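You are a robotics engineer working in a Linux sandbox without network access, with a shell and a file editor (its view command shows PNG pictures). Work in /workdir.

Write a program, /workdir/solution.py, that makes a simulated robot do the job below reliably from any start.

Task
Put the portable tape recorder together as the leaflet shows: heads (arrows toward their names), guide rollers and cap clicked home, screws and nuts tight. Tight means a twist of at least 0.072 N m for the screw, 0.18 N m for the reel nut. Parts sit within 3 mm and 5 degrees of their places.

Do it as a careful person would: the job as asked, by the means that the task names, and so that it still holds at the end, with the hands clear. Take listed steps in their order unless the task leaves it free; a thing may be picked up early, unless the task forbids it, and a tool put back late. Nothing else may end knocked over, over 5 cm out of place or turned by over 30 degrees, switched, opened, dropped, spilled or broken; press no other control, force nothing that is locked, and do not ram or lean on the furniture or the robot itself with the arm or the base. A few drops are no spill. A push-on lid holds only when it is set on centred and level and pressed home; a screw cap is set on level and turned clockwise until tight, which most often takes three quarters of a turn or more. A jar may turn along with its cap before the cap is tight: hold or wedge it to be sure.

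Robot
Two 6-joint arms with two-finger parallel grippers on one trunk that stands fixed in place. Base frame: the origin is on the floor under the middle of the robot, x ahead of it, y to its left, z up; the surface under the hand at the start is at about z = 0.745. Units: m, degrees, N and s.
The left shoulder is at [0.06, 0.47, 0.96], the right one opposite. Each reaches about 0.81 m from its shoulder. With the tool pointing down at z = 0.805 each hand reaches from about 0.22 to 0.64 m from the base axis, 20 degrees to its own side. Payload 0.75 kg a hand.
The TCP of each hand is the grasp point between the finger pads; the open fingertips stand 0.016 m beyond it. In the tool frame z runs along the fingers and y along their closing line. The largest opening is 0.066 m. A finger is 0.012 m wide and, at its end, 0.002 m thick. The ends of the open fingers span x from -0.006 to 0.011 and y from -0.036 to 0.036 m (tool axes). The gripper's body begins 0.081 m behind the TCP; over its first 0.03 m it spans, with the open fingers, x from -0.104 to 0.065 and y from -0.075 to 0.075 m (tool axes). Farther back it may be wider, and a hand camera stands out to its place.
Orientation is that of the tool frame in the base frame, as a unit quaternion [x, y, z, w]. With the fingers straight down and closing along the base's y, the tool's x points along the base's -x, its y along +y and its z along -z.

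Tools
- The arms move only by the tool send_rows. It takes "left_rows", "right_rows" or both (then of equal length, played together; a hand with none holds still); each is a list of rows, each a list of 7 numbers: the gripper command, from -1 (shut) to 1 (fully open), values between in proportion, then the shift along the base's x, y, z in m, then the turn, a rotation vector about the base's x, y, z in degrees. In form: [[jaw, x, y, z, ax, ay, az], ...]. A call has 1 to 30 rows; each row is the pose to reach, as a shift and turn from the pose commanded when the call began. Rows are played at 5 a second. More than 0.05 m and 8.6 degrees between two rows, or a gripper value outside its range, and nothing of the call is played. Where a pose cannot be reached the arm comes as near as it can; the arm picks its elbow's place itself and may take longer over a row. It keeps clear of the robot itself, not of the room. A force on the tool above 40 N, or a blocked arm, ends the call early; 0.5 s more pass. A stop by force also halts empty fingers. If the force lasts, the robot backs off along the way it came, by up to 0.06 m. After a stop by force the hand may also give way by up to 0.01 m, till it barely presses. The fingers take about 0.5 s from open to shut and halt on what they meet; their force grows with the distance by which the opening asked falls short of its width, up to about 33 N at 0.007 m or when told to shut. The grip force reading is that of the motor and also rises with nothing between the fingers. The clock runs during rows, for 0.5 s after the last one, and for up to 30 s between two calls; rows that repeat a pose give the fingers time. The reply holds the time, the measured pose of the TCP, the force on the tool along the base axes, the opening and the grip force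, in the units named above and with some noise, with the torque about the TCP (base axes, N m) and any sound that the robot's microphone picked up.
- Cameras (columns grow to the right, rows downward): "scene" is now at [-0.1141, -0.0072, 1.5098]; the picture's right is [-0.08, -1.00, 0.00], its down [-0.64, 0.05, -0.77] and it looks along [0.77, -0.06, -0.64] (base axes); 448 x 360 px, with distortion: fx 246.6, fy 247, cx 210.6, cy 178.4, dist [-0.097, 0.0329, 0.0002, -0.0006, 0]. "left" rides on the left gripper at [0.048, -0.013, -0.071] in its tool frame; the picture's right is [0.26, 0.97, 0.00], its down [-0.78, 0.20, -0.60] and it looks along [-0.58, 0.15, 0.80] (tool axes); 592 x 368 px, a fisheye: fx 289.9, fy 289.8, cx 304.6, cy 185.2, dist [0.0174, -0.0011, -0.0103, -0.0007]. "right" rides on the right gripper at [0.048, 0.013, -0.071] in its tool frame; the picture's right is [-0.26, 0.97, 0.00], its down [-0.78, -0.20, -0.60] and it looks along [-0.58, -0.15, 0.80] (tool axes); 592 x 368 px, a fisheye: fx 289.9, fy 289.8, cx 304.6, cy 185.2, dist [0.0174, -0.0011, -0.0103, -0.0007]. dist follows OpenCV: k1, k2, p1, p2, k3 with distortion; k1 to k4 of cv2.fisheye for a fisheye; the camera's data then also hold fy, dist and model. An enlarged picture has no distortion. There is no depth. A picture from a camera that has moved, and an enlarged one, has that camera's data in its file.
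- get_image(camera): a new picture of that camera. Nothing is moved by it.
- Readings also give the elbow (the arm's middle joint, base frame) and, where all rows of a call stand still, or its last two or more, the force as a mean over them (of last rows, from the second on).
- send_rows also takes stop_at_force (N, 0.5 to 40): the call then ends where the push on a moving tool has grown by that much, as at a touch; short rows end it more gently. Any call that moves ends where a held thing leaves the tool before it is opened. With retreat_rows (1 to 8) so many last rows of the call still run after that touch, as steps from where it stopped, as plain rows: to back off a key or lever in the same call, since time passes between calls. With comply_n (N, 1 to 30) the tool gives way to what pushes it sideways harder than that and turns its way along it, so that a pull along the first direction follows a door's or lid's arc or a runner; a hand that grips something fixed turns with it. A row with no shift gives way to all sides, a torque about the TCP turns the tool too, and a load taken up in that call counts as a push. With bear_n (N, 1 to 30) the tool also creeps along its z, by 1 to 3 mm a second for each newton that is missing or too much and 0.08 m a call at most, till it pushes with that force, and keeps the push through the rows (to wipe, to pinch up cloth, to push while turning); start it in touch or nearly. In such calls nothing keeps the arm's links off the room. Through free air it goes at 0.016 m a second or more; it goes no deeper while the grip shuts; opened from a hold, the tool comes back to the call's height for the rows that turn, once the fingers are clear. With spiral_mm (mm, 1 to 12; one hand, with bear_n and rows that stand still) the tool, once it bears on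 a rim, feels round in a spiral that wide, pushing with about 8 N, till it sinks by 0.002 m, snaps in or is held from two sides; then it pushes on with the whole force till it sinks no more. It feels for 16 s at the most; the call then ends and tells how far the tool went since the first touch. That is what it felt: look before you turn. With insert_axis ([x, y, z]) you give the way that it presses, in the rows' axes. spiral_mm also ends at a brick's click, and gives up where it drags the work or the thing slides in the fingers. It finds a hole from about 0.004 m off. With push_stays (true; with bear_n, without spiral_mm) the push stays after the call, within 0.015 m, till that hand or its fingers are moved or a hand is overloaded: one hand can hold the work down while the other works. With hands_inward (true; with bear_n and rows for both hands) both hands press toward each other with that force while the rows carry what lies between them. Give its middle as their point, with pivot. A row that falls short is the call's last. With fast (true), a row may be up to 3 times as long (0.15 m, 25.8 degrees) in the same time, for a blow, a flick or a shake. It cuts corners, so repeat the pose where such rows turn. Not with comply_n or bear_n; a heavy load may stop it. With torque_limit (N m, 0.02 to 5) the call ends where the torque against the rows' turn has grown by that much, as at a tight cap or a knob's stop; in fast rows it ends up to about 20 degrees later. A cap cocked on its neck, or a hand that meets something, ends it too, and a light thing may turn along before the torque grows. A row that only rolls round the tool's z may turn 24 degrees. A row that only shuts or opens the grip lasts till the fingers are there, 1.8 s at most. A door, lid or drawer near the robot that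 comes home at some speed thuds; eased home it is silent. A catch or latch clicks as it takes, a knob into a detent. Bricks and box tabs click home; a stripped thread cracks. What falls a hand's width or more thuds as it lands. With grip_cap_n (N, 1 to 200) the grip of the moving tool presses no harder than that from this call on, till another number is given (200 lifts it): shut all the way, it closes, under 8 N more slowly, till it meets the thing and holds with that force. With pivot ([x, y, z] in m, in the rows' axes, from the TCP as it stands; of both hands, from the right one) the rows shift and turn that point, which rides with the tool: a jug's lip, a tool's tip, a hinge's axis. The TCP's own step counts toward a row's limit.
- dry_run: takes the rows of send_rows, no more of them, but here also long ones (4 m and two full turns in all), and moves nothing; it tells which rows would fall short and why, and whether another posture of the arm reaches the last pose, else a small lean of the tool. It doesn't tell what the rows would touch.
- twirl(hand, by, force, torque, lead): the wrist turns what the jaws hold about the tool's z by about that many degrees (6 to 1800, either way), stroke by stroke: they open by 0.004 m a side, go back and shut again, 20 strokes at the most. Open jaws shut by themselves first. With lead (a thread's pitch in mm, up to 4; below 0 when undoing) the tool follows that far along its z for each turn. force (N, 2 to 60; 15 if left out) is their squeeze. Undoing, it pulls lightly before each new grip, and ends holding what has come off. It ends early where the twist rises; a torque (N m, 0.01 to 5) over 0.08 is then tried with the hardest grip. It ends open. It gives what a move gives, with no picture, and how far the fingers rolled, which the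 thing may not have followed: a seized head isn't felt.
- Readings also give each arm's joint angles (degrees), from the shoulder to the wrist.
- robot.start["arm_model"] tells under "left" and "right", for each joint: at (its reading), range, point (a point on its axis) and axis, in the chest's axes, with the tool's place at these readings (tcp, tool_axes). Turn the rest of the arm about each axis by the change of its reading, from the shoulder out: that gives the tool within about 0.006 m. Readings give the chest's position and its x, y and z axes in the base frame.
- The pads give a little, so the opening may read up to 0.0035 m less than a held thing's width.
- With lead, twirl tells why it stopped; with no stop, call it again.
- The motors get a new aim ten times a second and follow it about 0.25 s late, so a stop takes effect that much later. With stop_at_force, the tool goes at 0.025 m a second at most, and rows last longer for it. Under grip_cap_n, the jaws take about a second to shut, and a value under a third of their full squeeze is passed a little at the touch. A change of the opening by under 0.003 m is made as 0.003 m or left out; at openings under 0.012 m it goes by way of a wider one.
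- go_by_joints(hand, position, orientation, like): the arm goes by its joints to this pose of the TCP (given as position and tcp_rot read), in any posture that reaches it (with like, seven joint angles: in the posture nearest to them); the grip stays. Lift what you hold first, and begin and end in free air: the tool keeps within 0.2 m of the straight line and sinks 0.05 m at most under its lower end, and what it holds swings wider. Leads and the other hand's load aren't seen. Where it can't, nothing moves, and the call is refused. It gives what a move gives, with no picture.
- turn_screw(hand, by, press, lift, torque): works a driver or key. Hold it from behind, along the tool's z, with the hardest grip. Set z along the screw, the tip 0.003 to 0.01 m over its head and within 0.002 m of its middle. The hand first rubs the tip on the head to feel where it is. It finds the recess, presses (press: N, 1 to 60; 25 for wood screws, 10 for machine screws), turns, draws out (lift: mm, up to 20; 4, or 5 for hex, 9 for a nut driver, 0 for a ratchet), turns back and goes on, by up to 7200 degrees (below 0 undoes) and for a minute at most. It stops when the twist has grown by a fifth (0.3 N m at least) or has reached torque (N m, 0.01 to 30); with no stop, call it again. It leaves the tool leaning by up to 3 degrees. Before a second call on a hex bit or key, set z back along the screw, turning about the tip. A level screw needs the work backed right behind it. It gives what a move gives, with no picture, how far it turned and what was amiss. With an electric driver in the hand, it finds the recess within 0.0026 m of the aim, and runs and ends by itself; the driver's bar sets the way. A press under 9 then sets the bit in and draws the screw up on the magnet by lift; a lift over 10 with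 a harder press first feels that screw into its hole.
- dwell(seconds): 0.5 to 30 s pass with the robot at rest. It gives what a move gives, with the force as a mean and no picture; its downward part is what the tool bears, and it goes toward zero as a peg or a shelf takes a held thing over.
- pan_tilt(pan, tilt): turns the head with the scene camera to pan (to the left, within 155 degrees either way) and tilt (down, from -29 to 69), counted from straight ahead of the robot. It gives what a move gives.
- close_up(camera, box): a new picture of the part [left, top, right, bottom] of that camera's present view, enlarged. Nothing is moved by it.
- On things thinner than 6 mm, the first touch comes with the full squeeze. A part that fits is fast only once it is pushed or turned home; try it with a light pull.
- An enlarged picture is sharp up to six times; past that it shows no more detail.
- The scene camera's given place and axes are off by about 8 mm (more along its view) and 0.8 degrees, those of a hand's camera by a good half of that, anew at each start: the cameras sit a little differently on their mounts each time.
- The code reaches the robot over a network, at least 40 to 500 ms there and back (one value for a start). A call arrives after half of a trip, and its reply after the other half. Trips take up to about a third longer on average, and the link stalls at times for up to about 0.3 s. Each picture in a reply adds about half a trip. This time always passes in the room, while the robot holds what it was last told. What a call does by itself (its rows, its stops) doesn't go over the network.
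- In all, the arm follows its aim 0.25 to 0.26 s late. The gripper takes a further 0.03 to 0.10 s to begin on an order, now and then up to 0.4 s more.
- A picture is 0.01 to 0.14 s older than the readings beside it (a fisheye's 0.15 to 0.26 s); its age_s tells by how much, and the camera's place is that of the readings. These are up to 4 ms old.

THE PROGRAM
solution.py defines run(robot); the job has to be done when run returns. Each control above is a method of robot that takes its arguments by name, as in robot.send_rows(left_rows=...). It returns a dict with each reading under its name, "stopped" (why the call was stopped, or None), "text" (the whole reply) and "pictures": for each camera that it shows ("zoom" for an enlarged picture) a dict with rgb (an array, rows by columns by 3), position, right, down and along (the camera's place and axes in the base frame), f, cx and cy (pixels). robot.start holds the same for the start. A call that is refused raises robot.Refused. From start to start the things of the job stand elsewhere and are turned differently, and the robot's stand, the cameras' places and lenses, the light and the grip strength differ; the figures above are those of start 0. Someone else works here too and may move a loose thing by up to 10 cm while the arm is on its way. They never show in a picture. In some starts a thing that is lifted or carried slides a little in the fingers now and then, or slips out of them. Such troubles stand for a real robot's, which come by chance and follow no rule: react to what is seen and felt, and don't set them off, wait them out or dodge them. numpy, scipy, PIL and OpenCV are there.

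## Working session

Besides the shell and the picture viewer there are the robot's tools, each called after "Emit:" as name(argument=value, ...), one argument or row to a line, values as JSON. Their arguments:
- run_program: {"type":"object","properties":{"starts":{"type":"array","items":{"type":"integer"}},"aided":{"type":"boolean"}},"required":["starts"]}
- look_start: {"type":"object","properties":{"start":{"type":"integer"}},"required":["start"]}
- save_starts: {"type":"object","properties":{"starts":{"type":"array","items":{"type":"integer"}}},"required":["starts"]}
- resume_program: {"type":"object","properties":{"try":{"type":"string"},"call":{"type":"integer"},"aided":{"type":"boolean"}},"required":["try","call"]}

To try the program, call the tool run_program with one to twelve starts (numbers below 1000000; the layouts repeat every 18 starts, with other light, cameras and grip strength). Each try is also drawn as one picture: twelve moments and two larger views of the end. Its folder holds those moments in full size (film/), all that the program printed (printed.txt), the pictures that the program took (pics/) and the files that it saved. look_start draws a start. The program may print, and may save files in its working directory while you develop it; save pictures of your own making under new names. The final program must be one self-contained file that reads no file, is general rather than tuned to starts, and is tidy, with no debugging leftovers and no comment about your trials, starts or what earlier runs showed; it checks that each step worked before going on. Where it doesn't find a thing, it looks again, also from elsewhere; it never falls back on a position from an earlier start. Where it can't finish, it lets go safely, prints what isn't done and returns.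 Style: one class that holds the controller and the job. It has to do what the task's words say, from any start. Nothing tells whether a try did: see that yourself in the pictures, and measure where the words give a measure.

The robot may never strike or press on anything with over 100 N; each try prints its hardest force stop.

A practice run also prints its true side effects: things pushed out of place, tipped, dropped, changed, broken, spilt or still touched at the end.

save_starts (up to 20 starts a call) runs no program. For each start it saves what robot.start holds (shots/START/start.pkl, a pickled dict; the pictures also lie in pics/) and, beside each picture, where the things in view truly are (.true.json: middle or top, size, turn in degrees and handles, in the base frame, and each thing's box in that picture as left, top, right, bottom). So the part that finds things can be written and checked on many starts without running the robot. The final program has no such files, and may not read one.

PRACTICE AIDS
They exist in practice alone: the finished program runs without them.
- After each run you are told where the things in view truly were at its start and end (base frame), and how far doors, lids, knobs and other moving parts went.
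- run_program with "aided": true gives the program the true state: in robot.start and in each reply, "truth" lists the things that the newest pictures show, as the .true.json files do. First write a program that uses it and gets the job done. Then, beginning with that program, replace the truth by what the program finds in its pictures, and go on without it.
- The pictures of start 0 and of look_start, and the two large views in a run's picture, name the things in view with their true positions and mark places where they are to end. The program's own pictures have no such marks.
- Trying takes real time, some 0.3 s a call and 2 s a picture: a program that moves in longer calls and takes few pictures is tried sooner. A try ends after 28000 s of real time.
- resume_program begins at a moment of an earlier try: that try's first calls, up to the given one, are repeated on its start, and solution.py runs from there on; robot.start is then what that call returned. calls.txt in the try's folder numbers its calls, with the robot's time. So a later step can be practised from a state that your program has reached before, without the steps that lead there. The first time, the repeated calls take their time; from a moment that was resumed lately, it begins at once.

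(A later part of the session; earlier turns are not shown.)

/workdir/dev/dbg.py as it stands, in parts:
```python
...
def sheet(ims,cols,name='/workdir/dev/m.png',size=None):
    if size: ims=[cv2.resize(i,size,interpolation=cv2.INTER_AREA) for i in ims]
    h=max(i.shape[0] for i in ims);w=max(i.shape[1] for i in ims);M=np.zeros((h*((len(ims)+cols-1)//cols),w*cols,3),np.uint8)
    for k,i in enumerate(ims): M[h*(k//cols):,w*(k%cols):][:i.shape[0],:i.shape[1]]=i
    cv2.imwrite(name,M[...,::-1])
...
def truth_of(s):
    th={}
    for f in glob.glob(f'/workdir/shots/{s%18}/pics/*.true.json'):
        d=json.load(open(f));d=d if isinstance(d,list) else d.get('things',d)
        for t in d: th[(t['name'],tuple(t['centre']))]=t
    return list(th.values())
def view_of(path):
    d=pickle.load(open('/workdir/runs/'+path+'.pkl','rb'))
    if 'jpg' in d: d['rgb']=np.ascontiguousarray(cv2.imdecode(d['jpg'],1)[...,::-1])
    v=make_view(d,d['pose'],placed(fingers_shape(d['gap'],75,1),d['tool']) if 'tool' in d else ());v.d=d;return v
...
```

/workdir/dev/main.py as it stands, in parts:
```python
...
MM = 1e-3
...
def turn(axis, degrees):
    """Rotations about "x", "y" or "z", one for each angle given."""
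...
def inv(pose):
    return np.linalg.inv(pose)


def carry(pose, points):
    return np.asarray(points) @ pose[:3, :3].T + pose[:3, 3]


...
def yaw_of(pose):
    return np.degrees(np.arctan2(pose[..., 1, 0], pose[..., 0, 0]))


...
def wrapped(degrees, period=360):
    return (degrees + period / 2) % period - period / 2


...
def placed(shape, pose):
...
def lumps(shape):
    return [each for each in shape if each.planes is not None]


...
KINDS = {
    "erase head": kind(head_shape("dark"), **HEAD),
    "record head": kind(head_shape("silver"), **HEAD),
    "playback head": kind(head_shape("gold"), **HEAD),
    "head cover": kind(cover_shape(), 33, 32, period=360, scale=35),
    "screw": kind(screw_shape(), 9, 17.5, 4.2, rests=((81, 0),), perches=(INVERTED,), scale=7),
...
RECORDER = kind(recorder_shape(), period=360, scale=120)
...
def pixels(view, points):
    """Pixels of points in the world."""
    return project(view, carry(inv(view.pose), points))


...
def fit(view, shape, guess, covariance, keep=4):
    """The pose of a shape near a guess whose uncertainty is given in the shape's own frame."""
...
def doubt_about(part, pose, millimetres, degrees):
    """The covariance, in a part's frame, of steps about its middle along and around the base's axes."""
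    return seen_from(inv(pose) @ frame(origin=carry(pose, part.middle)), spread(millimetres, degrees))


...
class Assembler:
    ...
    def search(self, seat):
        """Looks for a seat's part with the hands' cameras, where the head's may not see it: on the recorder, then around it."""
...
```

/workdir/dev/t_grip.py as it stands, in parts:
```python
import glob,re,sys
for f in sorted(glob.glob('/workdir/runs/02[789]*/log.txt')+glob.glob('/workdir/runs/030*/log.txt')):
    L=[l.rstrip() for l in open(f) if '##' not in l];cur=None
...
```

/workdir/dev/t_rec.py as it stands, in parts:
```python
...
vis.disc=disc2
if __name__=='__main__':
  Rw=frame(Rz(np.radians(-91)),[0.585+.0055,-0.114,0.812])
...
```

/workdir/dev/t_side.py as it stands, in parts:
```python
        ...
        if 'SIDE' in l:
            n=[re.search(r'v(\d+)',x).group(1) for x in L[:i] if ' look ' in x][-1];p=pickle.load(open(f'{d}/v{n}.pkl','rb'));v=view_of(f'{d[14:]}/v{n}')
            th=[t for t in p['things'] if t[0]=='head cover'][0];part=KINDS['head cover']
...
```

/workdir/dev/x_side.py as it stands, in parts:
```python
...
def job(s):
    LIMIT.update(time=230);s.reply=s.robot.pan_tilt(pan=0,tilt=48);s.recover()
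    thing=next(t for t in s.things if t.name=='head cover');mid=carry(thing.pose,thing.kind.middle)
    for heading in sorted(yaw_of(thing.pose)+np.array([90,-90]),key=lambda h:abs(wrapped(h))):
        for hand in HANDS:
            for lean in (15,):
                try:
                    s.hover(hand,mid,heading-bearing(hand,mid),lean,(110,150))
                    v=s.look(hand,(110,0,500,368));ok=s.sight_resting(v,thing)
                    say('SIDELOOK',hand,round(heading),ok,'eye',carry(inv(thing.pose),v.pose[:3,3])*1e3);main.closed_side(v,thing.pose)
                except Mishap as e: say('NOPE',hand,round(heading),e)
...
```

Emit:
run_program(
  starts=[252,253,254,255,256,258,260,261,262,264,266,268],
)

```text
start 252: the program ran to its end; ended at 103 s after 54 calls; force stops 0; side effects: none; picture: runs/036_start252/film.png
truly, at the start (base frame, m): portable tape recorder middle [0.585, -0.114, 0.798], turned -91.0 degrees; head cover middle [0.429, -0.203, 0.762], turned -88.0 degrees; reel table middle [0.457, 0.185, 0.752], turned 179.0 degrees; empty reel middle [0.664, 0.161, 0.75], turned -63.0 degrees; reel table middle [0.496, -0.374, 0.752], turned -73.0 degrees; empty reel middle [0.632, -0.369, 0.75], turned 117.0 degrees; capstan sleeve middle [0.314, -0.44, 0.755], turned 68.0 degrees; pinch roller middle [0.343, -0.355, 0.753], turned 30.0 degrees; erase head middle [0.371, 0.275, 0.754], turned -96.0 degrees; record head middle [0.52, 0.16, 0.754], turned 148.0 degrees; playback head middle [0.435, 0.069, 0.754], turned -12.0 degrees; screw middle [0.378, 0.183, 0.748], turned 62.0 degrees; screw middle [0.407, -0.083, 0.748], turned 180.0 degrees; guide roller middle [0.405, 0.015, 0.754], turned 158.0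 degrees; guide roller middle [0.427, -0.348, 0.754], turned -58.0 degrees; roller cap middle [0.391, 0.066, 0.751], turned 137.0 degrees
truly, at the end (base frame, m): portable tape recorder middle [0.585, -0.114, 0.798], turned -91.0 degrees; head cover middle [0.429, -0.203, 0.762], turned -88.0 degrees; reel table middle [0.457, 0.185, 0.752], turned 179.0 degrees; empty reel middle [0.664, 0.161, 0.75], turned -63.0 degrees; reel table middle [0.496, -0.374, 0.752], turned -73.0 degrees; empty reel middle [0.632, -0.369, 0.75], turned 117.0 degrees; capstan sleeve middle [0.314, -0.44, 0.755], turned 68.0 degrees; pinch roller middle [0.343, -0.355, 0.753], turned 30.0 degrees; erase head middle [0.371, 0.275, 0.754], turned -96.0 degrees; record head middle [0.52, 0.16, 0.754], turned 148.0 degrees; playback head middle [0.435, 0.069, 0.754], turned -12.0 degrees; screw middle [0.378, 0.183, 0.748], turned 62.0 degrees; screw middle [0.407, -0.083, 0.748], turned 180.0 degrees; guide roller middle [0.405, 0.015, 0.754], turned 158.0 degrees; guide roller middle [0.427, -0.348, 0.754], turned -58.0 degrees; roller cap middle [0.391, 0.066, 0.751], turned 137.0 degrees

start 253: the program ran to its end; ended at 108 s after 50 calls; force stops 0; side effects: none; picture: runs/036_start253/film.png
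truly, at the start (base frame, m): portable tape recorder middle [0.547, 0.007, 0.798], turned -87.0 degrees; head cover middle [0.412, -0.23, 0.762], turned 168.0 degrees; reel table middle [0.411, 0.405, 0.752], turned 76.0 degrees; empty reel middle [0.565, 0.324, 0.75], turned 12.0 degrees; reel table middle [0.541, -0.206, 0.752], turned -150.0 degrees; empty reel middle [0.676, -0.302, 0.75], turned -98.0 degrees; capstan sleeve middle [0.319, -0.301, 0.755], turned -53.0 degrees; pinch roller middle [0.383, -0.325, 0.753], turned -74.0 degrees; erase head middle [0.483, 0.193, 0.754], turned 15.0 degrees; record head middle [0.34, 0.29, 0.754], turned 77.0 degrees; playback head middle [0.357, 0.34, 0.754], turned 113.0 degrees; screw middle [0.453, 0.334, 0.748], turned 4.0 degrees; screw middle [0.341, 0.126, 0.748], turned -107.0 degrees; guide roller middle [0.393, 0.116, 0.754], turned 151.0 degrees; guide roller middle [0.61, -0.191, 0.754], turned 69.0 degrees; roller cap middle [0.394, 0.208, 0.751], turned 76.0 degrees
truly, at the end (base frame, m): portable tape recorder middle [0.547, 0.007, 0.798], turned -87.0 degrees; head cover middle [0.412, -0.23, 0.762], turned 168.0 degrees; reel table middle [0.411, 0.405, 0.752], turned 76.0 degrees; empty reel middle [0.565, 0.324, 0.75], turned 12.0 degrees; reel table middle [0.541, -0.206, 0.752], turned -150.0 degrees; empty reel middle [0.676, -0.302, 0.75], turned -98.0 degrees; capstan sleeve middle [0.319, -0.301, 0.755], turned -53.0 degrees; pinch roller middle [0.383, -0.325, 0.753], turned -74.0 degrees; erase head middle [0.483, 0.193, 0.754], turned 15.0 degrees; record head middle [0.34, 0.29, 0.754], turned 77.0 degrees; playback head middle [0.357, 0.34, 0.754], turned 113.0 degrees; screw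 middle [0.341, 0.126, 0.748], turned -107.0 degrees; guide roller middle [0.393, 0.116, 0.754], turned 151.0 degrees; guide roller middle [0.61, -0.191, 0.754], turned 69.0 degrees; roller cap middle [0.394, 0.208, 0.751], turned 76.0 degrees; reel nut middle [0.427, 0.272, 0.752], turned -67.0 degrees

start 254: the program ran to its end; ended at 139 s after 53 calls; force stops 0; side effects: none; picture: runs/036_start254/film.png
truly, at the start (base frame, m): portable tape recorder middle [0.514, -0.05, 0.798], turned -90.0 degrees; head cover middle [0.358, -0.173, 0.762], turned -92.0 degrees; reel table middle [0.482, 0.183, 0.752], turned 44.0 degrees; empty reel middle [0.636, 0.228, 0.75], turned -152.0 degrees; reel table middle [0.282, -0.384, 0.752], turned -173.0 degrees; empty reel middle [0.552, -0.285, 0.75], turned -4.0 degrees; capstan sleeve middle [0.61, -0.378, 0.755], turned 66.0 degrees; pinch roller middle [0.421, -0.38, 0.753], turned 92.0 degrees; erase head middle [0.279, -0.03, 0.754], turned -80.0 degrees; record head middle [0.383, 0.179, 0.754], turned 34.0 degrees; playback head middle [0.363, -0.02, 0.754], turned 38.0 degrees; screw middle [0.333, -0.06, 0.748], turned 86.0 degrees; screw middle [0.266, 0.232, 0.749], turned 41.0 degrees; guide roller middle [0.364, 0.075, 0.754], turned -112.0 degrees; guide roller middle [0.383, -0.291, 0.754], turned 160.0 degrees; roller cap middle [0.438, 0.252, 0.751], turned -80.0 degrees
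truly, at the end (base frame, m): portable tape recorder middle [0.514, -0.05, 0.798], turned -90.0 degrees; head cover middle [0.358, -0.173, 0.762], turned -92.0 degrees; reel table middle [0.482, 0.183, 0.752], turned 44.0 degrees; empty reel middle [0.636, 0.228, 0.75], turned -152.0 degrees; reel table middle [0.282, -0.384, 0.752], turned -173.0 degrees; empty reel middle [0.552, -0.285, 0.75], turned -4.0 degrees; capstan sleeve middle [0.61, -0.378, 0.755], turned 66.0 degrees; pinch roller middle [0.421, -0.38, 0.753], turned 92.0 degrees; erase head middle [0.279, -0.03, 0.754], turned -80.0 degrees; record head middle [0.383, 0.179, 0.754], turned 34.0 degrees; playback head middle [0.363, -0.02, 0.754], turned 38.0 degrees; screw middle [0.333, -0.06, 0.748], turned 86.0 degrees; screw middle [0.266, 0.232, 0.749], turned 41.0 degrees; guide roller middle [0.364, 0.075, 0.754], turned -112.0 degrees; guide roller middle [0.383, -0.291, 0.754], turned 160.0 degrees; roller cap middle [0.438, 0.252, 0.751], turned -80.0 degrees

start 255: the program ran to its end; ended at 118 s after 53 calls; force stops 0; side effects: none; picture: runs/036_start255/film.png
truly, at the start (base frame, m): portable tape recorder middle [0.54, -0.064, 0.798], turned -81.0 degrees; head cover middle [0.352, -0.135, 0.762], turned -88.0 degrees; reel table middle [0.298, 0.276, 0.752], turned 22.0 degrees; empty reel middle [0.569, 0.286, 0.75], turned -170.0 degrees; reel table middle [0.438, -0.37, 0.752], turned 110.0 degrees; empty reel middle [0.573, -0.343, 0.75], turned -79.0 degrees; capstan sleeve middle [0.319, -0.297, 0.755], turned 143.0 degrees; pinch roller middle [0.452, -0.298, 0.753], turned 30.0 degrees; erase head middle [0.446, 0.317, 0.754], turned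 -68.0 degrees; record head middle [0.381, 0.134, 0.754], turned 155.0 degrees; playback head middle [0.274, 0.196, 0.754], turned 132.0 degrees; screw middle [0.344, 0.12, 0.748], turned -67.0 degrees; screw middle [0.311, -0.373, 0.749], turned -17.0 degrees; guide roller middle [0.343, 0.2, 0.754], turned -24.0 degrees; guide roller middle [0.351, -0.38, 0.754], turned 100.0 degrees; roller cap middle [0.402, 0.357, 0.751], turned -77.0 degrees
truly, at the end (base frame, m): portable tape recorder middle [0.54, -0.064, 0.798], turned -81.0 degrees; head cover middle [0.352, -0.135, 0.762], turned -88.0 degrees; reel table middle [0.298, 0.276, 0.752], turned 22.0 degrees; empty reel middle [0.569, 0.286, 0.75], turned -170.0 degrees; reel table middle [0.438, -0.37, 0.752], turned 110.0 degrees; empty reel middle [0.573, -0.343, 0.75], turned -79.0 degrees; capstan sleeve middle [0.319, -0.297, 0.755], turned 143.0 degrees; pinch roller middle [0.452, -0.298, 0.753], turned 30.0 degrees; erase head middle [0.446, 0.317, 0.754], turned -68.0 degrees; record head middle [0.381, 0.134, 0.754], turned 155.0 degrees; playback head middle [0.274, 0.196, 0.754], turned 132.0 degrees; screw middle [0.344, 0.12, 0.748], turned -67.0 degrees; screw middle [0.311, -0.373, 0.749], turned -17.0 degrees; guide roller middle [0.343, 0.2, 0.754], turned -24.0 degrees; guide roller middle [0.351, -0.38, 0.754], turned 100.0 degrees; roller cap middle [0.402, 0.357, 0.751], turned -77.0 degrees

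start 256: the program ran to its end; ended at 100 s after 47 calls; force stops 0; side effects: none; picture: runs/036_start256/film.png
truly, at the start (base frame, m): portable tape recorder middle [0.644, -0.066, 0.798], turned 75.0 degrees; head cover middle [0.453, -0.207, 0.762], turned -88.0 degrees; reel table middle [0.562, 0.248, 0.752], turned 114.0 degrees; empty reel middle [0.717, 0.219, 0.75], turned 85.0 degrees; reel table middle [0.549, -0.4, 0.752], turned 109.0 degrees; empty reel middle [0.697, -0.355, 0.75], turned 35.0 degrees; capstan sleeve middle [0.376, -0.42, 0.755], turned 152.0 degrees; pinch roller middle [0.453, -0.323, 0.753], turned 15.0 degrees; erase head middle [0.458, 0.038, 0.754], turned 47.0 degrees; record head middle [0.351, -0.063, 0.754], turned 45.0 degrees; playback head middle [0.482, 0.223, 0.754], turned 89.0 degrees; screw middle [0.417, 0.252, 0.748], turned 167.0 degrees; screw middle [0.42, -0.411, 0.748], turned -108.0 degrees; guide roller middle [0.583, 0.325, 0.754], turned 110.0 degrees; guide roller middle [0.572, -0.308, 0.754], turned 85.0 degrees; roller cap middle [0.456, -0.098, 0.751], turned -36.0 degrees
truly, at the end (base frame, m): portable tape recorder middle [0.644, -0.066, 0.798], turned 75.0 degrees; head cover middle [0.453, -0.207, 0.762], turned -88.0 degrees; reel table middle [0.562, 0.248, 0.752], turned 114.0 degrees; empty reel middle [0.717, 0.219, 0.75], turned 85.0 degrees; reel table middle [0.549, -0.4, 0.752], turned 109.0 degrees; empty reel middle [0.697, -0.355, 0.75], turned 35.0 degrees; capstan sleeve middle [0.376, -0.42, 0.755], turned 152.0 degrees; pinch roller middle [0.453, -0.323, 0.753], turned 15.0 degrees; erase head middle [0.458, 0.038, 0.754], turned 47.0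 degrees; record head middle [0.351, -0.063, 0.754], turned 45.0 degrees; playback head middle [0.482, 0.223, 0.754], turned 89.0 degrees; screw middle [0.417, 0.252, 0.748], turned 167.0 degrees; screw middle [0.42, -0.411, 0.748], turned -108.0 degrees; guide roller middle [0.583, 0.325, 0.754], turned 110.0 degrees; guide roller middle [0.572, -0.308, 0.754], turned 85.0 degrees; reel nut middle [0.386, 0.192, 0.752], turned -130.0 degrees

start 258: the program ran to its end; ended at 130 s after 53 calls; force stops 0; side effects: none; picture: runs/036_start258/film.png
truly, at the start (base frame, m): portable tape recorder middle [0.59, -0.037, 0.798], turned -92.0 degrees; head cover middle [0.394, -0.112, 0.762], turned -94.0 degrees; reel table middle [0.476, 0.233, 0.752], turned 15.0 degrees; empty reel middle [0.638, 0.264, 0.75], turned -51.0 degrees; reel table middle [0.408, -0.303, 0.752], turned -143.0 degrees; empty reel middle [0.6, -0.301, 0.75], turned 16.0 degrees; capstan sleeve middle [0.298, 0.041, 0.755], turned -81.0 degrees; pinch roller middle [0.432, 0.066, 0.753], turned 6.0 degrees; erase head middle [0.449, 0.012, 0.754], turned 16.0 degrees; record head middle [0.407, 0.255, 0.754], turned -123.0 degrees; playback head middle [0.396, 0.201, 0.754], turned 162.0 degrees; screw middle [0.298, -0.003, 0.748], turned 159.0 degrees; screw middle [0.305, 0.08, 0.748], turned 131.0 degrees; guide roller middle [0.438, 0.115, 0.754], turned -75.0 degrees; guide roller middle [0.455, -0.381, 0.754], turned -174.0 degrees; roller cap middle [0.347, 0.374, 0.751], turned -36.0 degrees
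truly, at the end (base frame, m): portable tape recorder middle [0.59, -0.037, 0.798], turned -92.0 degrees; head cover middle [0.394, -0.112, 0.762], turned -94.0 degrees; reel table middle [0.476, 0.233, 0.752], turned 15.0 degrees; empty reel middle [0.638, 0.264, 0.75], turned -51.0 degrees; reel table middle [0.408, -0.303, 0.752], turned -143.0 degrees; empty reel middle [0.6, -0.301, 0.75], turned 16.0 degrees; capstan sleeve middle [0.298, 0.041, 0.755], turned -81.0 degrees; pinch roller middle [0.432, 0.066, 0.753], turned 6.0 degrees; erase head middle [0.449, 0.012, 0.754], turned 16.0 degrees; record head middle [0.407, 0.255, 0.754], turned -123.0 degrees; playback head middle [0.396, 0.201, 0.754], turned 162.0 degrees; screw middle [0.298, -0.003, 0.748], turned 159.0 degrees; screw middle [0.305, 0.08, 0.748], turned 131.0 degrees; guide roller middle [0.438, 0.115, 0.754], turned -75.0 degrees; guide roller middle [0.455, -0.381, 0.754], turned -174.0 degrees; roller cap middle [0.347, 0.374, 0.751], turned -36.0 degrees

start 260: the program ran to its end; ended at 122 s after 53 calls; force stops 0; side effects: none; picture: runs/036_start260/film.png
truly, at the start (base frame, m): portable tape recorder middle [0.535, 0.024, 0.798], turned -90.0 degrees; head cover middle [0.374, -0.049, 0.762], turned 95.0 degrees; reel table middle [0.419, 0.364, 0.752], turned -29.0 degrees; empty reel middle [0.595, 0.319, 0.75], turned -119.0 degrees; reel table middle [0.309, -0.233, 0.752], turned 98.0 degrees; empty reel middle [0.521, -0.258, 0.75], turned -10.0 degrees; capstan sleeve middle [0.368, 0.088, 0.755], turned -91.0 degrees; pinch roller middle [0.413, -0.346, 0.753], turned 96.0 degrees; erase head middle [0.353, 0.297, 0.754], turned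 -145.0 degrees; record head middle [0.339, 0.246, 0.754], turned 97.0 degrees; playback head middle [0.391, 0.158, 0.754], turned 3.0 degrees; screw middle [0.296, 0.315, 0.748], turned -173.0 degrees; screw middle [0.339, -0.153, 0.749], turned 113.0 degrees; guide roller middle [0.462, 0.287, 0.754], turned -158.0 degrees; guide roller middle [0.33, -0.35, 0.754], turned 56.0 degrees; roller cap middle [0.459, 0.225, 0.751], turned 152.0 degrees
truly, at the end (base frame, m): portable tape recorder middle [0.535, 0.024, 0.798], turned -90.0 degrees; head cover middle [0.374, -0.049, 0.762], turned 95.0 degrees; reel table middle [0.419, 0.364, 0.752], turned -29.0 degrees; empty reel middle [0.595, 0.319, 0.75], turned -119.0 degrees; reel table middle [0.309, -0.233, 0.752], turned 98.0 degrees; empty reel middle [0.521, -0.258, 0.75], turned -10.0 degrees; capstan sleeve middle [0.368, 0.088, 0.755], turned -91.0 degrees; pinch roller middle [0.413, -0.346, 0.753], turned 96.0 degrees; erase head middle [0.353, 0.297, 0.754], turned -145.0 degrees; record head middle [0.339, 0.246, 0.754], turned 97.0 degrees; playback head middle [0.391, 0.158, 0.754], turned 3.0 degrees; screw middle [0.296, 0.315, 0.748], turned -173.0 degrees; screw middle [0.339, -0.153, 0.749], turned 113.0 degrees; guide roller middle [0.462, 0.287, 0.754], turned -158.0 degrees; guide roller middle [0.33, -0.35, 0.754], turned 56.0 degrees; roller cap middle [0.459, 0.225, 0.751], turned 152.0 degrees

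start 261: the program ran to its end; ended at 121 s after 53 calls; force stops 0; side effects: none; picture: runs/036_start261/film.png
truly, at the start (base frame, m): portable tape recorder middle [0.564, -0.054, 0.798], turned -85.0 degrees; head cover middle [0.384, -0.116, 0.762], turned 98.0 degrees; reel table middle [0.42, 0.221, 0.752], turned 86.0 degrees; empty reel middle [0.58, 0.269, 0.75], turned 50.0 degrees; reel table middle [0.369, -0.324, 0.752], turned 5.0 degrees; empty reel middle [0.574, -0.293, 0.75], turned -92.0 degrees; capstan sleeve middle [0.466, -0.3, 0.755], turned 108.0 degrees; pinch roller middle [0.457, -0.354, 0.753], turned -90.0 degrees; erase head middle [0.35, 0.048, 0.754], turned 20.0 degrees; record head middle [0.295, 0.316, 0.754], turned -117.0 degrees; playback head middle [0.362, 0.17, 0.754], turned 96.0 degrees; screw middle [0.34, 0.23, 0.748], turned -167.0 degrees; screw middle [0.243, -0.106, 0.748], turned -176.0 degrees; guide roller middle [0.375, 0.318, 0.754], turned 103.0 degrees; guide roller middle [0.285, -0.291, 0.754], turned 14.0 degrees; roller cap middle [0.394, 0.065, 0.751], turned -49.0 degrees
truly, at the end (base frame, m): portable tape recorder middle [0.564, -0.054, 0.798], turned -85.0 degrees; head cover middle [0.384, -0.116, 0.762], turned 98.0 degrees; reel table middle [0.42, 0.221, 0.752], turned 86.0 degrees; empty reel middle [0.58, 0.269, 0.75], turned 50.0 degrees; reel table middle [0.369, -0.324, 0.752], turned 5.0 degrees; empty reel middle [0.574, -0.293, 0.75], turned -92.0 degrees; capstan sleeve middle [0.466, -0.3, 0.755], turned 108.0 degrees; pinch roller middle [0.457, -0.354, 0.753], turned -90.0 degrees; erase head middle [0.35, 0.048, 0.754], turned 20.0 degrees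; record head middle [0.295, 0.316, 0.754], turned -117.0 degrees; playback head middle [0.362, 0.17, 0.754], turned 96.0 degrees; screw middle [0.34, 0.23, 0.748], turned -167.0 degrees; screw middle [0.243, -0.106, 0.748], turned -176.0 degrees; guide roller middle [0.375, 0.318, 0.754], turned 103.0 degrees; guide roller middle [0.285, -0.291, 0.754], turned 14.0 degrees; roller cap middle [0.394, 0.065, 0.751], turned -49.0 degrees

start 262: the program ran to its end; ended at 117 s after 49 calls; force stops 0; side effects: none; picture: runs/036_start262/film.png
truly, at the start (base frame, m): portable tape recorder middle [0.665, 0.1, 0.798], turned -94.0 degrees; head cover middle [0.494, 0.085, 0.762], turned -95.0 degrees; reel table middle [0.433, 0.452, 0.752], turned 173.0 degrees; empty reel middle [0.666, 0.346, 0.75], turned -172.0 degrees; reel table middle [0.406, -0.169, 0.752], turned 11.0 degrees; empty reel middle [0.602, -0.146, 0.75], turned -81.0 degrees; capstan sleeve middle [0.667, -0.24, 0.755], turned -88.0 degrees; pinch roller middle [0.469, -0.036, 0.753], turned 30.0 degrees; erase head middle [0.345, 0.035, 0.754], turned -72.0 degrees; record head middle [0.445, 0.287, 0.754], turned -139.0 degrees; playback head middle [0.346, 0.363, 0.754], turned 81.0 degrees; screw middle [0.39, 0.4, 0.749], turned 157.0 degrees; screw middle [0.5, 0.354, 0.748], turned -88.0 degrees; guide roller middle [0.451, 0.362, 0.754], turned -114.0 degrees; guide roller middle [0.483, -0.211, 0.754], turned 155.0 degrees; roller cap middle [0.644, 0.471, 0.751], turned 159.0 degrees
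truly, at the end (base frame, m): portable tape recorder middle [0.665, 0.1, 0.798], turned -94.0 degrees; head cover middle [0.494, 0.085, 0.762], turned -95.0 degrees; reel table middle [0.433, 0.452, 0.752], turned 173.0 degrees; empty reel middle [0.666, 0.346, 0.75], turned -172.0 degrees; reel table middle [0.406, -0.169, 0.752], turned 11.0 degrees; empty reel middle [0.602, -0.146, 0.75], turned -81.0 degrees; pinch roller middle [0.469, -0.036, 0.753], turned 30.0 degrees; erase head middle [0.345, 0.035, 0.754], turned -72.0 degrees; record head middle [0.445, 0.287, 0.754], turned -139.0 degrees; playback head middle [0.346, 0.363, 0.754], turned 81.0 degrees; screw middle [0.39, 0.4, 0.749], turned 157.0 degrees; screw middle [0.5, 0.354, 0.748], turned -88.0 degrees; guide roller middle [0.451, 0.362, 0.754], turned -114.0 degrees; guide roller middle [0.483, -0.211, 0.754], turned 155.0 degrees; roller cap middle [0.644, 0.471, 0.751], turned 159.0 degrees; reel nut middle [0.489, 0.193, 0.752], turned 87.0 degrees

start 264: the program ran to its end; ended at 121 s after 58 calls; force stops 0; side effects: none; picture: runs/036_start264/film.png
truly, at the start (base frame, m): portable tape recorder middle [0.578, -0.031, 0.798], turned -77.0 degrees; head cover middle [0.396, -0.124, 0.762], turned -83.0 degrees; reel table middle [0.428, 0.201, 0.752], turned 4.0 degrees; empty reel middle [0.724, 0.251, 0.75], turned 135.0 degrees; reel table middle [0.319, -0.313, 0.752], turned 57.0 degrees; empty reel middle [0.636, -0.323, 0.75], turned 78.0 degrees; capstan sleeve middle [0.527, -0.38, 0.755], turned -68.0 degrees; pinch roller middle [0.445, -0.293, 0.753], turned -102.0 degrees; erase head middle [0.301, 0.146, 0.754], turned -102.0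 degrees; record head middle [0.398, 0.074, 0.754], turned -66.0 degrees; playback head middle [0.404, 0.353, 0.754], turned 134.0 degrees; guide roller middle [0.559, 0.255, 0.754], turned -107.0 degrees; guide roller middle [0.39, -0.327, 0.754], turned 2.0 degrees; roller cap middle [0.391, 0.007, 0.751], turned 116.0 degrees; reel nut middle [0.36, 0.221, 0.752], turned 3.0 degrees; reel nut middle [0.453, -0.378, 0.752], turned 86.0 degrees
truly, at the end (base frame, m): portable tape recorder middle [0.578, -0.031, 0.798], turned -77.0 degrees; head cover middle [0.396, -0.124, 0.762], turned -83.0 degrees; reel table middle [0.428, 0.201, 0.752], turned 4.0 degrees; empty reel middle [0.724, 0.251, 0.75], turned 135.0 degrees; reel table middle [0.319, -0.313, 0.752], turned 57.0 degrees; empty reel middle [0.636, -0.323, 0.75], turned 78.0 degrees; capstan sleeve middle [0.527, -0.38, 0.755], turned -68.0 degrees; pinch roller middle [0.445, -0.293, 0.753], turned -102.0 degrees; erase head middle [0.301, 0.146, 0.754], turned -102.0 degrees; record head middle [0.398, 0.074, 0.754], turned -66.0 degrees; playback head middle [0.404, 0.353, 0.754], turned 134.0 degrees; guide roller middle [0.559, 0.255, 0.754], turned -107.0 degrees; guide roller middle [0.39, -0.327, 0.754], turned 2.0 degrees; roller cap middle [0.391, 0.007, 0.751], turned 116.0 degrees; reel nut middle [0.36, 0.221, 0.752], turned 3.0 degrees; reel nut middle [0.453, -0.378, 0.752], turned 86.0 degrees

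start 266: the program ran to its end; ended at 123 s after 49 calls; force stops 0; side effects: none; picture: runs/036_start266/film.png
truly, at the start (base frame, m): portable tape recorder middle [0.58, 0.069, 0.798], turned -93.0 degrees; head cover middle [0.422, 0.006, 0.762], turned -88.0 degrees; reel table middle [0.35, 0.343, 0.752], turned 0.0 degrees; empty reel middle [0.645, 0.42, 0.75], turned -89.0 degrees; reel table middle [0.536, -0.231, 0.752], turned 159.0 degrees; empty reel middle [0.687, -0.254, 0.75], turned -49.0 degrees; capstan sleeve middle [0.312, -0.251, 0.755], turned 118.0 degrees; pinch roller middle [0.461, -0.266, 0.753], turned 125.0 degrees; erase head middle [0.313, 0.175, 0.759], turned 177.0 degrees; record head middle [0.503, 0.315, 0.754], turned -163.0 degrees; playback head middle [0.465, 0.402, 0.754], turned -57.0 degrees; screw middle [0.409, 0.16, 0.748], turned -162.0 degrees; screw middle [0.504, 0.399, 0.748], turned 173.0 degrees; guide roller middle [0.416, 0.116, 0.754], turned 152.0 degrees; guide roller middle [0.403, -0.199, 0.754], turned 58.0 degrees; roller cap middle [0.385, 0.264, 0.751], turned 111.0 degrees
truly, at the end (base frame, m): portable tape recorder middle [0.58, 0.069, 0.798], turned -93.0 degrees; head cover middle [0.422, 0.006, 0.762], turned -88.0 degrees; reel table middle [0.35, 0.343, 0.752], turned 0.0 degrees; empty reel middle [0.645, 0.42, 0.75], turned -89.0 degrees; reel table middle [0.536, -0.231, 0.752], turned 159.0 degrees; empty reel middle [0.687, -0.254, 0.75], turned -49.0 degrees; capstan sleeve middle [0.312, -0.251, 0.755], turned 118.0 degrees; pinch roller middle [0.461, -0.266, 0.753], turned 125.0 degrees; erase head middle [0.313, 0.175, 0.759], turned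 177.0 degrees; record head middle [0.503, 0.315, 0.754], turned -163.0 degrees; playback head middle [0.465, 0.402, 0.754], turned -57.0 degrees; screw middle [0.409, 0.16, 0.748], turned -162.0 degrees; screw middle [0.504, 0.399, 0.748], turned 173.0 degrees; guide roller middle [0.416, 0.116, 0.754], turned 152.0 degrees; guide roller middle [0.403, -0.199, 0.754], turned 58.0 degrees; roller cap middle [0.385, 0.264, 0.751], turned 111.0 degrees

start 268: the program ran to its end; ended at 134 s after 51 calls; force stops 0; side effects: none; picture: runs/036_start268/film.png
truly, at the start (base frame, m): portable tape recorder middle [0.51, -0.068, 0.798], turned -90.0 degrees; head cover middle [0.35, -0.161, 0.762], turned -100.0 degrees; reel table middle [0.409, 0.287, 0.752], turned -106.0 degrees; empty reel middle [0.566, 0.212, 0.75], turned -79.0 degrees; reel table middle [0.374, -0.349, 0.752], turned 84.0 degrees; empty reel middle [0.509, -0.322, 0.75], turned -91.0 degrees; capstan sleeve middle [0.44, -0.411, 0.755], turned -25.0 degrees; pinch roller middle [0.289, -0.356, 0.753], turned 156.0 degrees; erase head middle [0.456, 0.135, 0.754], turned 95.0 degrees; record head middle [0.412, 0.15, 0.754], turned 0.0 degrees; playback head middle [0.331, 0.271, 0.754], turned 175.0 degrees; screw middle [0.312, -0.281, 0.749], turned -4.0 degrees; screw middle [0.338, 0.015, 0.748], turned 132.0 degrees; guide roller middle [0.342, -0.028, 0.754], turned 99.0 degrees; guide roller middle [0.371, -0.284, 0.754], turned -109.0 degrees; roller cap middle [0.258, 0.243, 0.751], turned -174.0 degrees
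truly, at the end (base frame, m): portable tape recorder middle [0.51, -0.068, 0.798], turned -90.0 degrees; head cover middle [0.35, -0.161, 0.762], turned -100.0 degrees; reel table middle [0.409, 0.287, 0.752], turned -106.0 degrees; empty reel middle [0.566, 0.212, 0.75], turned -79.0 degrees; reel table middle [0.374, -0.349, 0.752], turned 84.0 degrees; empty reel middle [0.509, -0.322, 0.75], turned -91.0 degrees; pinch roller middle [0.289, -0.356, 0.753], turned 156.0 degrees; erase head middle [0.456, 0.135, 0.754], turned 95.0 degrees; record head middle [0.412, 0.15, 0.754], turned 0.0 degrees; playback head middle [0.331, 0.271, 0.754], turned 175.0 degrees; screw middle [0.312, -0.281, 0.749], turned -4.0 degrees; screw middle [0.338, 0.015, 0.748], turned 132.0 degrees; guide roller middle [0.342, -0.028, 0.754], turned 99.0 degrees; guide roller middle [0.371, -0.284, 0.754], turned -109.0 degrees; roller cap middle [0.258, 0.243, 0.751], turned -174.0 degrees; reel nut middle [0.354, 0.155, 0.752], turned -123.0 degrees
```

```bash
cd /workdir; for r in runs/036*; do echo -n "${r: -3}: "; grep -E "SIDE|NOPE|CRASH" $r/log.txt | sed -E 's/^ +[0-9]+ +//; s/ +/ /g; s/SIDELOOK//; s/ truth.*//; s/ a place.*//; s/ True eye//; s/ was.*//; s/\.[0-9]([] ])/\1/g' | tr '\n' ';'; echo; done; cat > dev/t_side3.py <<'EOF'
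from dbg import *
import re
part=KINDS['head cover']
def cases():
    for d in sorted(glob.glob('/workdir/runs/036*')):
        L=open(d+'/log.txt').read().split('\n');ty=[t['yaw'] for t in truth_of(int(d[-3:])) if t['name']=='head cover'][0]
        for i,l in enumerate(L):
            if 'SIDELOOK' in l:
                n=[re.search(r'v(\d+)',x).group(1) for x in L[:i] if ' look ' in x][-1];v=view_of(f'{d[14:]}/v{n}')
                th=[t for t in v.d['things'] if t[0]=='head cover'][0]
                pose=fit(v,part.shape,th[1],doubt_about(part,th[1],(5,5,1.5),(.5,.5,4)),6).pose
                if abs(wrapped(yaw_of(pose)-ty))>90: pose=pose@turn('z',180)
                v.screens+=placed(lumps(RECORDER.shape),v.d['rec'])
                yield d[-3:]+'/'+n,v,pose
if __name__=='__main__':
    ims={0:[],1:[]}
    for tag,v,pose in cases():
        eye=carry(inv(pose),v.pose[:3,3]);q=pose@turn('z',180*(eye[1]<0))
        X,Z=np.meshgrid(np.arange(90,-90,-.5),np.arange(45,-25,-.5));px=np.float32(pixels(v,carry(q,np.c_[X.ravel(),np.full(X.size,16.5),Z.ravel()]*MM))).reshape(*X.shape,2)
        im=(np.sqrt(cv2.remap(v.rgb,px,None,1)/255)*255).astype(np.uint8);cv2.putText(im,tag+' %.1f'%((abs(eye[1])-.0165)/eye[2]),(5,135),0,.5,(255,255,0),1);ims[int(eye[1]>0)].append(im)
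    pad=[np.zeros_like(im)]*(-len(ims[0])%5);sheet(ims[0]+pad+ims[1],5)
EOF
cd dev; python3 t_side3.py
```

```text
252: NOPE left 2; right 2 [ -15 -120 172];SIDE 0.33;NOPE left -178; right -178 [ 46 116 169. ];SIDE 0;
253: NOPE left 79; right 79 [ 12 129 172];SIDE 0.21; left 259 [ 65 -215 89];SIDE 1.21; right 259 [ -18. -126 166];SIDE 0.21;
254:  left -2 [ -39 -196 132];SIDE 0.11; right -2 [ -16 -126 170. ];SIDE 0.24;NOPE left -182; right -182 [ 12 134 162];SIDE 0;
255:  left 2 [ -41 -177 170];SIDE 0.36; right 2 [ -17 -129 160];SIDE 0.29;NOPE left -178; right -178 [ 18 128. 161];SIDE 0.09;
256: NOPE left 2; right 2 [ -10 -118 165];SIDE 0.25;NOPE left -178; right -178 [ 41 108 153];SIDE 0.07;
258:  left -3 [ -32. -172 163];SIDE 0.23; right -3 [ -10. -126 164];SIDE 0.16;NOPE left -183; right -183 [ 42 117 164];SIDE 0.07;
260:  left 5 [ 20 130 164. ];SIDE 0.06; right 5 [ 10 129 158];SIDE 0.1;NOPE left 185; right 185 [ -47. -121 157];SIDE 2.1;
261:  left 8 [ 34 171 160];SIDE 0.24; right 8 [ 9 122 166];SIDE 0.19;NOPE left 188; right 188 [ -42 -112 163];SIDE 0.81;
262:  left -5 [ 14 -121 163];SIDE 0.03; right -5 [ 36 -204 139];SIDE 0.25;NOPE left -185;NOPE right -185;
264:  left 8 [ -36 -165 108];SIDE 0.23; right 8 [ -14 -126 163];SIDE 0.16;NOPE left -172; right -172 [ 46 118 163];SIDE 0.1;
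266:  left 2 [ 13 -132 166];SIDE 0.38; right 2 [ -8 -129 163];SIDE 0.34;NOPE left -178;NOPE right -178;
268:  left -10 [ -35 -175 163];SIDE 0.64; right -10 [ -13 -131 169. ];SIDE 0.57;NOPE left -190; right -190 [ 7 131 169];SIDE 0.08;Traceback (most recent call last):
  File "/workdir/dev/t_side3.py", line 17, in <module>
    for tag,v,pose in cases():
                      ~~~~~^^
  File "/workdir/dev/t_side3.py", line 9, in cases
    n=[re.search(r'v(\d+)',x).group(1) for x in L[:i] if ' look ' in x][-1];v=view_of(f'{d[14:]}/v{n}')
       ^^^^^^^^^^^^^^^^^^^^^^^^^^^^
AttributeError: 'NoneType' object has no attribute 'group'
```

```bash
cd /workdir/dev; wc -l src/*.py; ls; cat t_side3.py
```

```text
   166 src/a_geom.py
   283 src/b_shapes.py
   502 src/c_vision.py
   205 src/d_plan.py
   647 src/e_robot.py
   432 src/f_job.py
  2235 total
__pycache__
ba.py
base.py
build.py
bundle.py
calls.py
dbg.py
e1.py
e2.py
e3.py
ed_tmp.py
exp1.py
exp10.py
exp2.py
exp3.py
exp4.py
exp5.py
exp6.py
exp7.py
exp8.py
exp9.py
exp_old.py
fake.py
fing.pkl
full.py
harness.py
l0.txt
l1.txt
m.png
m0.png
m2.png
main.py
main_035.py
mkviews.py
mont.py
pics.py
scenes.png
src
src_029
src_030
src_031
src_033
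src_034
src_035
sub.py
t158.py
t160.py
t_80.py
t_91.py
t_99.py
t_arm.py
t_col.py
t_cov3.py
t_cover.py
t_ctl.py
t_depth.py
t_dim.py
t_ease.py
t_easef.py
t_easej.py
t_edge.py
t_fing.py
t_grip.py
t_held.py
t_heldscrew.py
t_hit.py
t_id.py
t_id2.py
t_id3.py
t_lay.py
t_lean.py
t_ledge.py
t_ledge2.py
t_ly.py
t_map.py
t_mask.py
t_mos.py
t_one.py
t_parts.py
t_plan.py
t_pres.py
t_reach.py
t_reach2.py
t_rec.py
t_rec2.py
t_rect.py
t_reelrec.py
t_room.py
t_screwmodel.py
t_screws.py
t_screws2.py
t_screwtune.py
t_seat.py
t_seat2.py
t_second.py
t_shade.py
t_shade2.py
t_side.py
t_side2.py
t_side3.py
t_state.py
t_strokes.py
t_sum.sh
t_surv.py
t_tow.py
t_tow2.py
t_tow3.py
t_tq.py
t_wind.py
tf.py
vis.py
x_screwpic.py
x_screws3.py
x_side.py
zoom.py
from dbg import *
import re
part=KINDS['head cover']
def cases():
    for d in sorted(glob.glob('/workdir/runs/036*')):
        L=open(d+'/log.txt').read().split('\n');ty=[t['yaw'] for t in truth_of(int(d[-3:])) if t['name']=='head cover'][0]
        for i,l in enumerate(L):
            if 'SIDELOOK' in l:
                n=[re.search(r'v(\d+)',x).group(1) for x in L[:i] if ' look ' in x][-1];v=view_of(f'{d[14:]}/v{n}')
                th=[t for t in v.d['things'] if t[0]=='head cover'][0]
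                pose=fit(v,part.shape,th[1],doubt_about(part,th[1],(5,5,1.5),(.5,.5,4)),6).pose
                if abs(wrapped(yaw_of(pose)-ty))>90: pose=pose@turn('z',180)
                v.screens+=placed(lumps(RECORDER.shape),v.d['rec'])
                yield d[-3:]+'/'+n,v,pose
if __name__=='__main__':
    ims={0:[],1:[]}
    for tag,v,pose in cases():
        eye=carry(inv(pose),v.pose[:3,3]);q=pose@turn('z',180*(eye[1]<0))
        X,Z=np.meshgrid(np.arange(90,-90,-.5),np.arange(45,-25,-.5));px=np.float32(pixels(v,carry(q,np.c_[X.ravel(),np.full(X.size,16.5),Z.ravel()]*MM))).reshape(*X.shape,2)
        im=(np.sqrt(cv2.remap(v.rgb,px,None,1)/255)*255).astype(np.uint8);cv2.putText(im,tag+' %.1f'%((abs(eye[1])-.0165)/eye[2]),(5,135),0,.5,(255,255,0),1);ims[int(eye[1]>0)].append(im)
    pad=[np.zeros_like(im)]*(-len(ims[0])%5);sheet(ims[0]+pad+ims[1],5)
```

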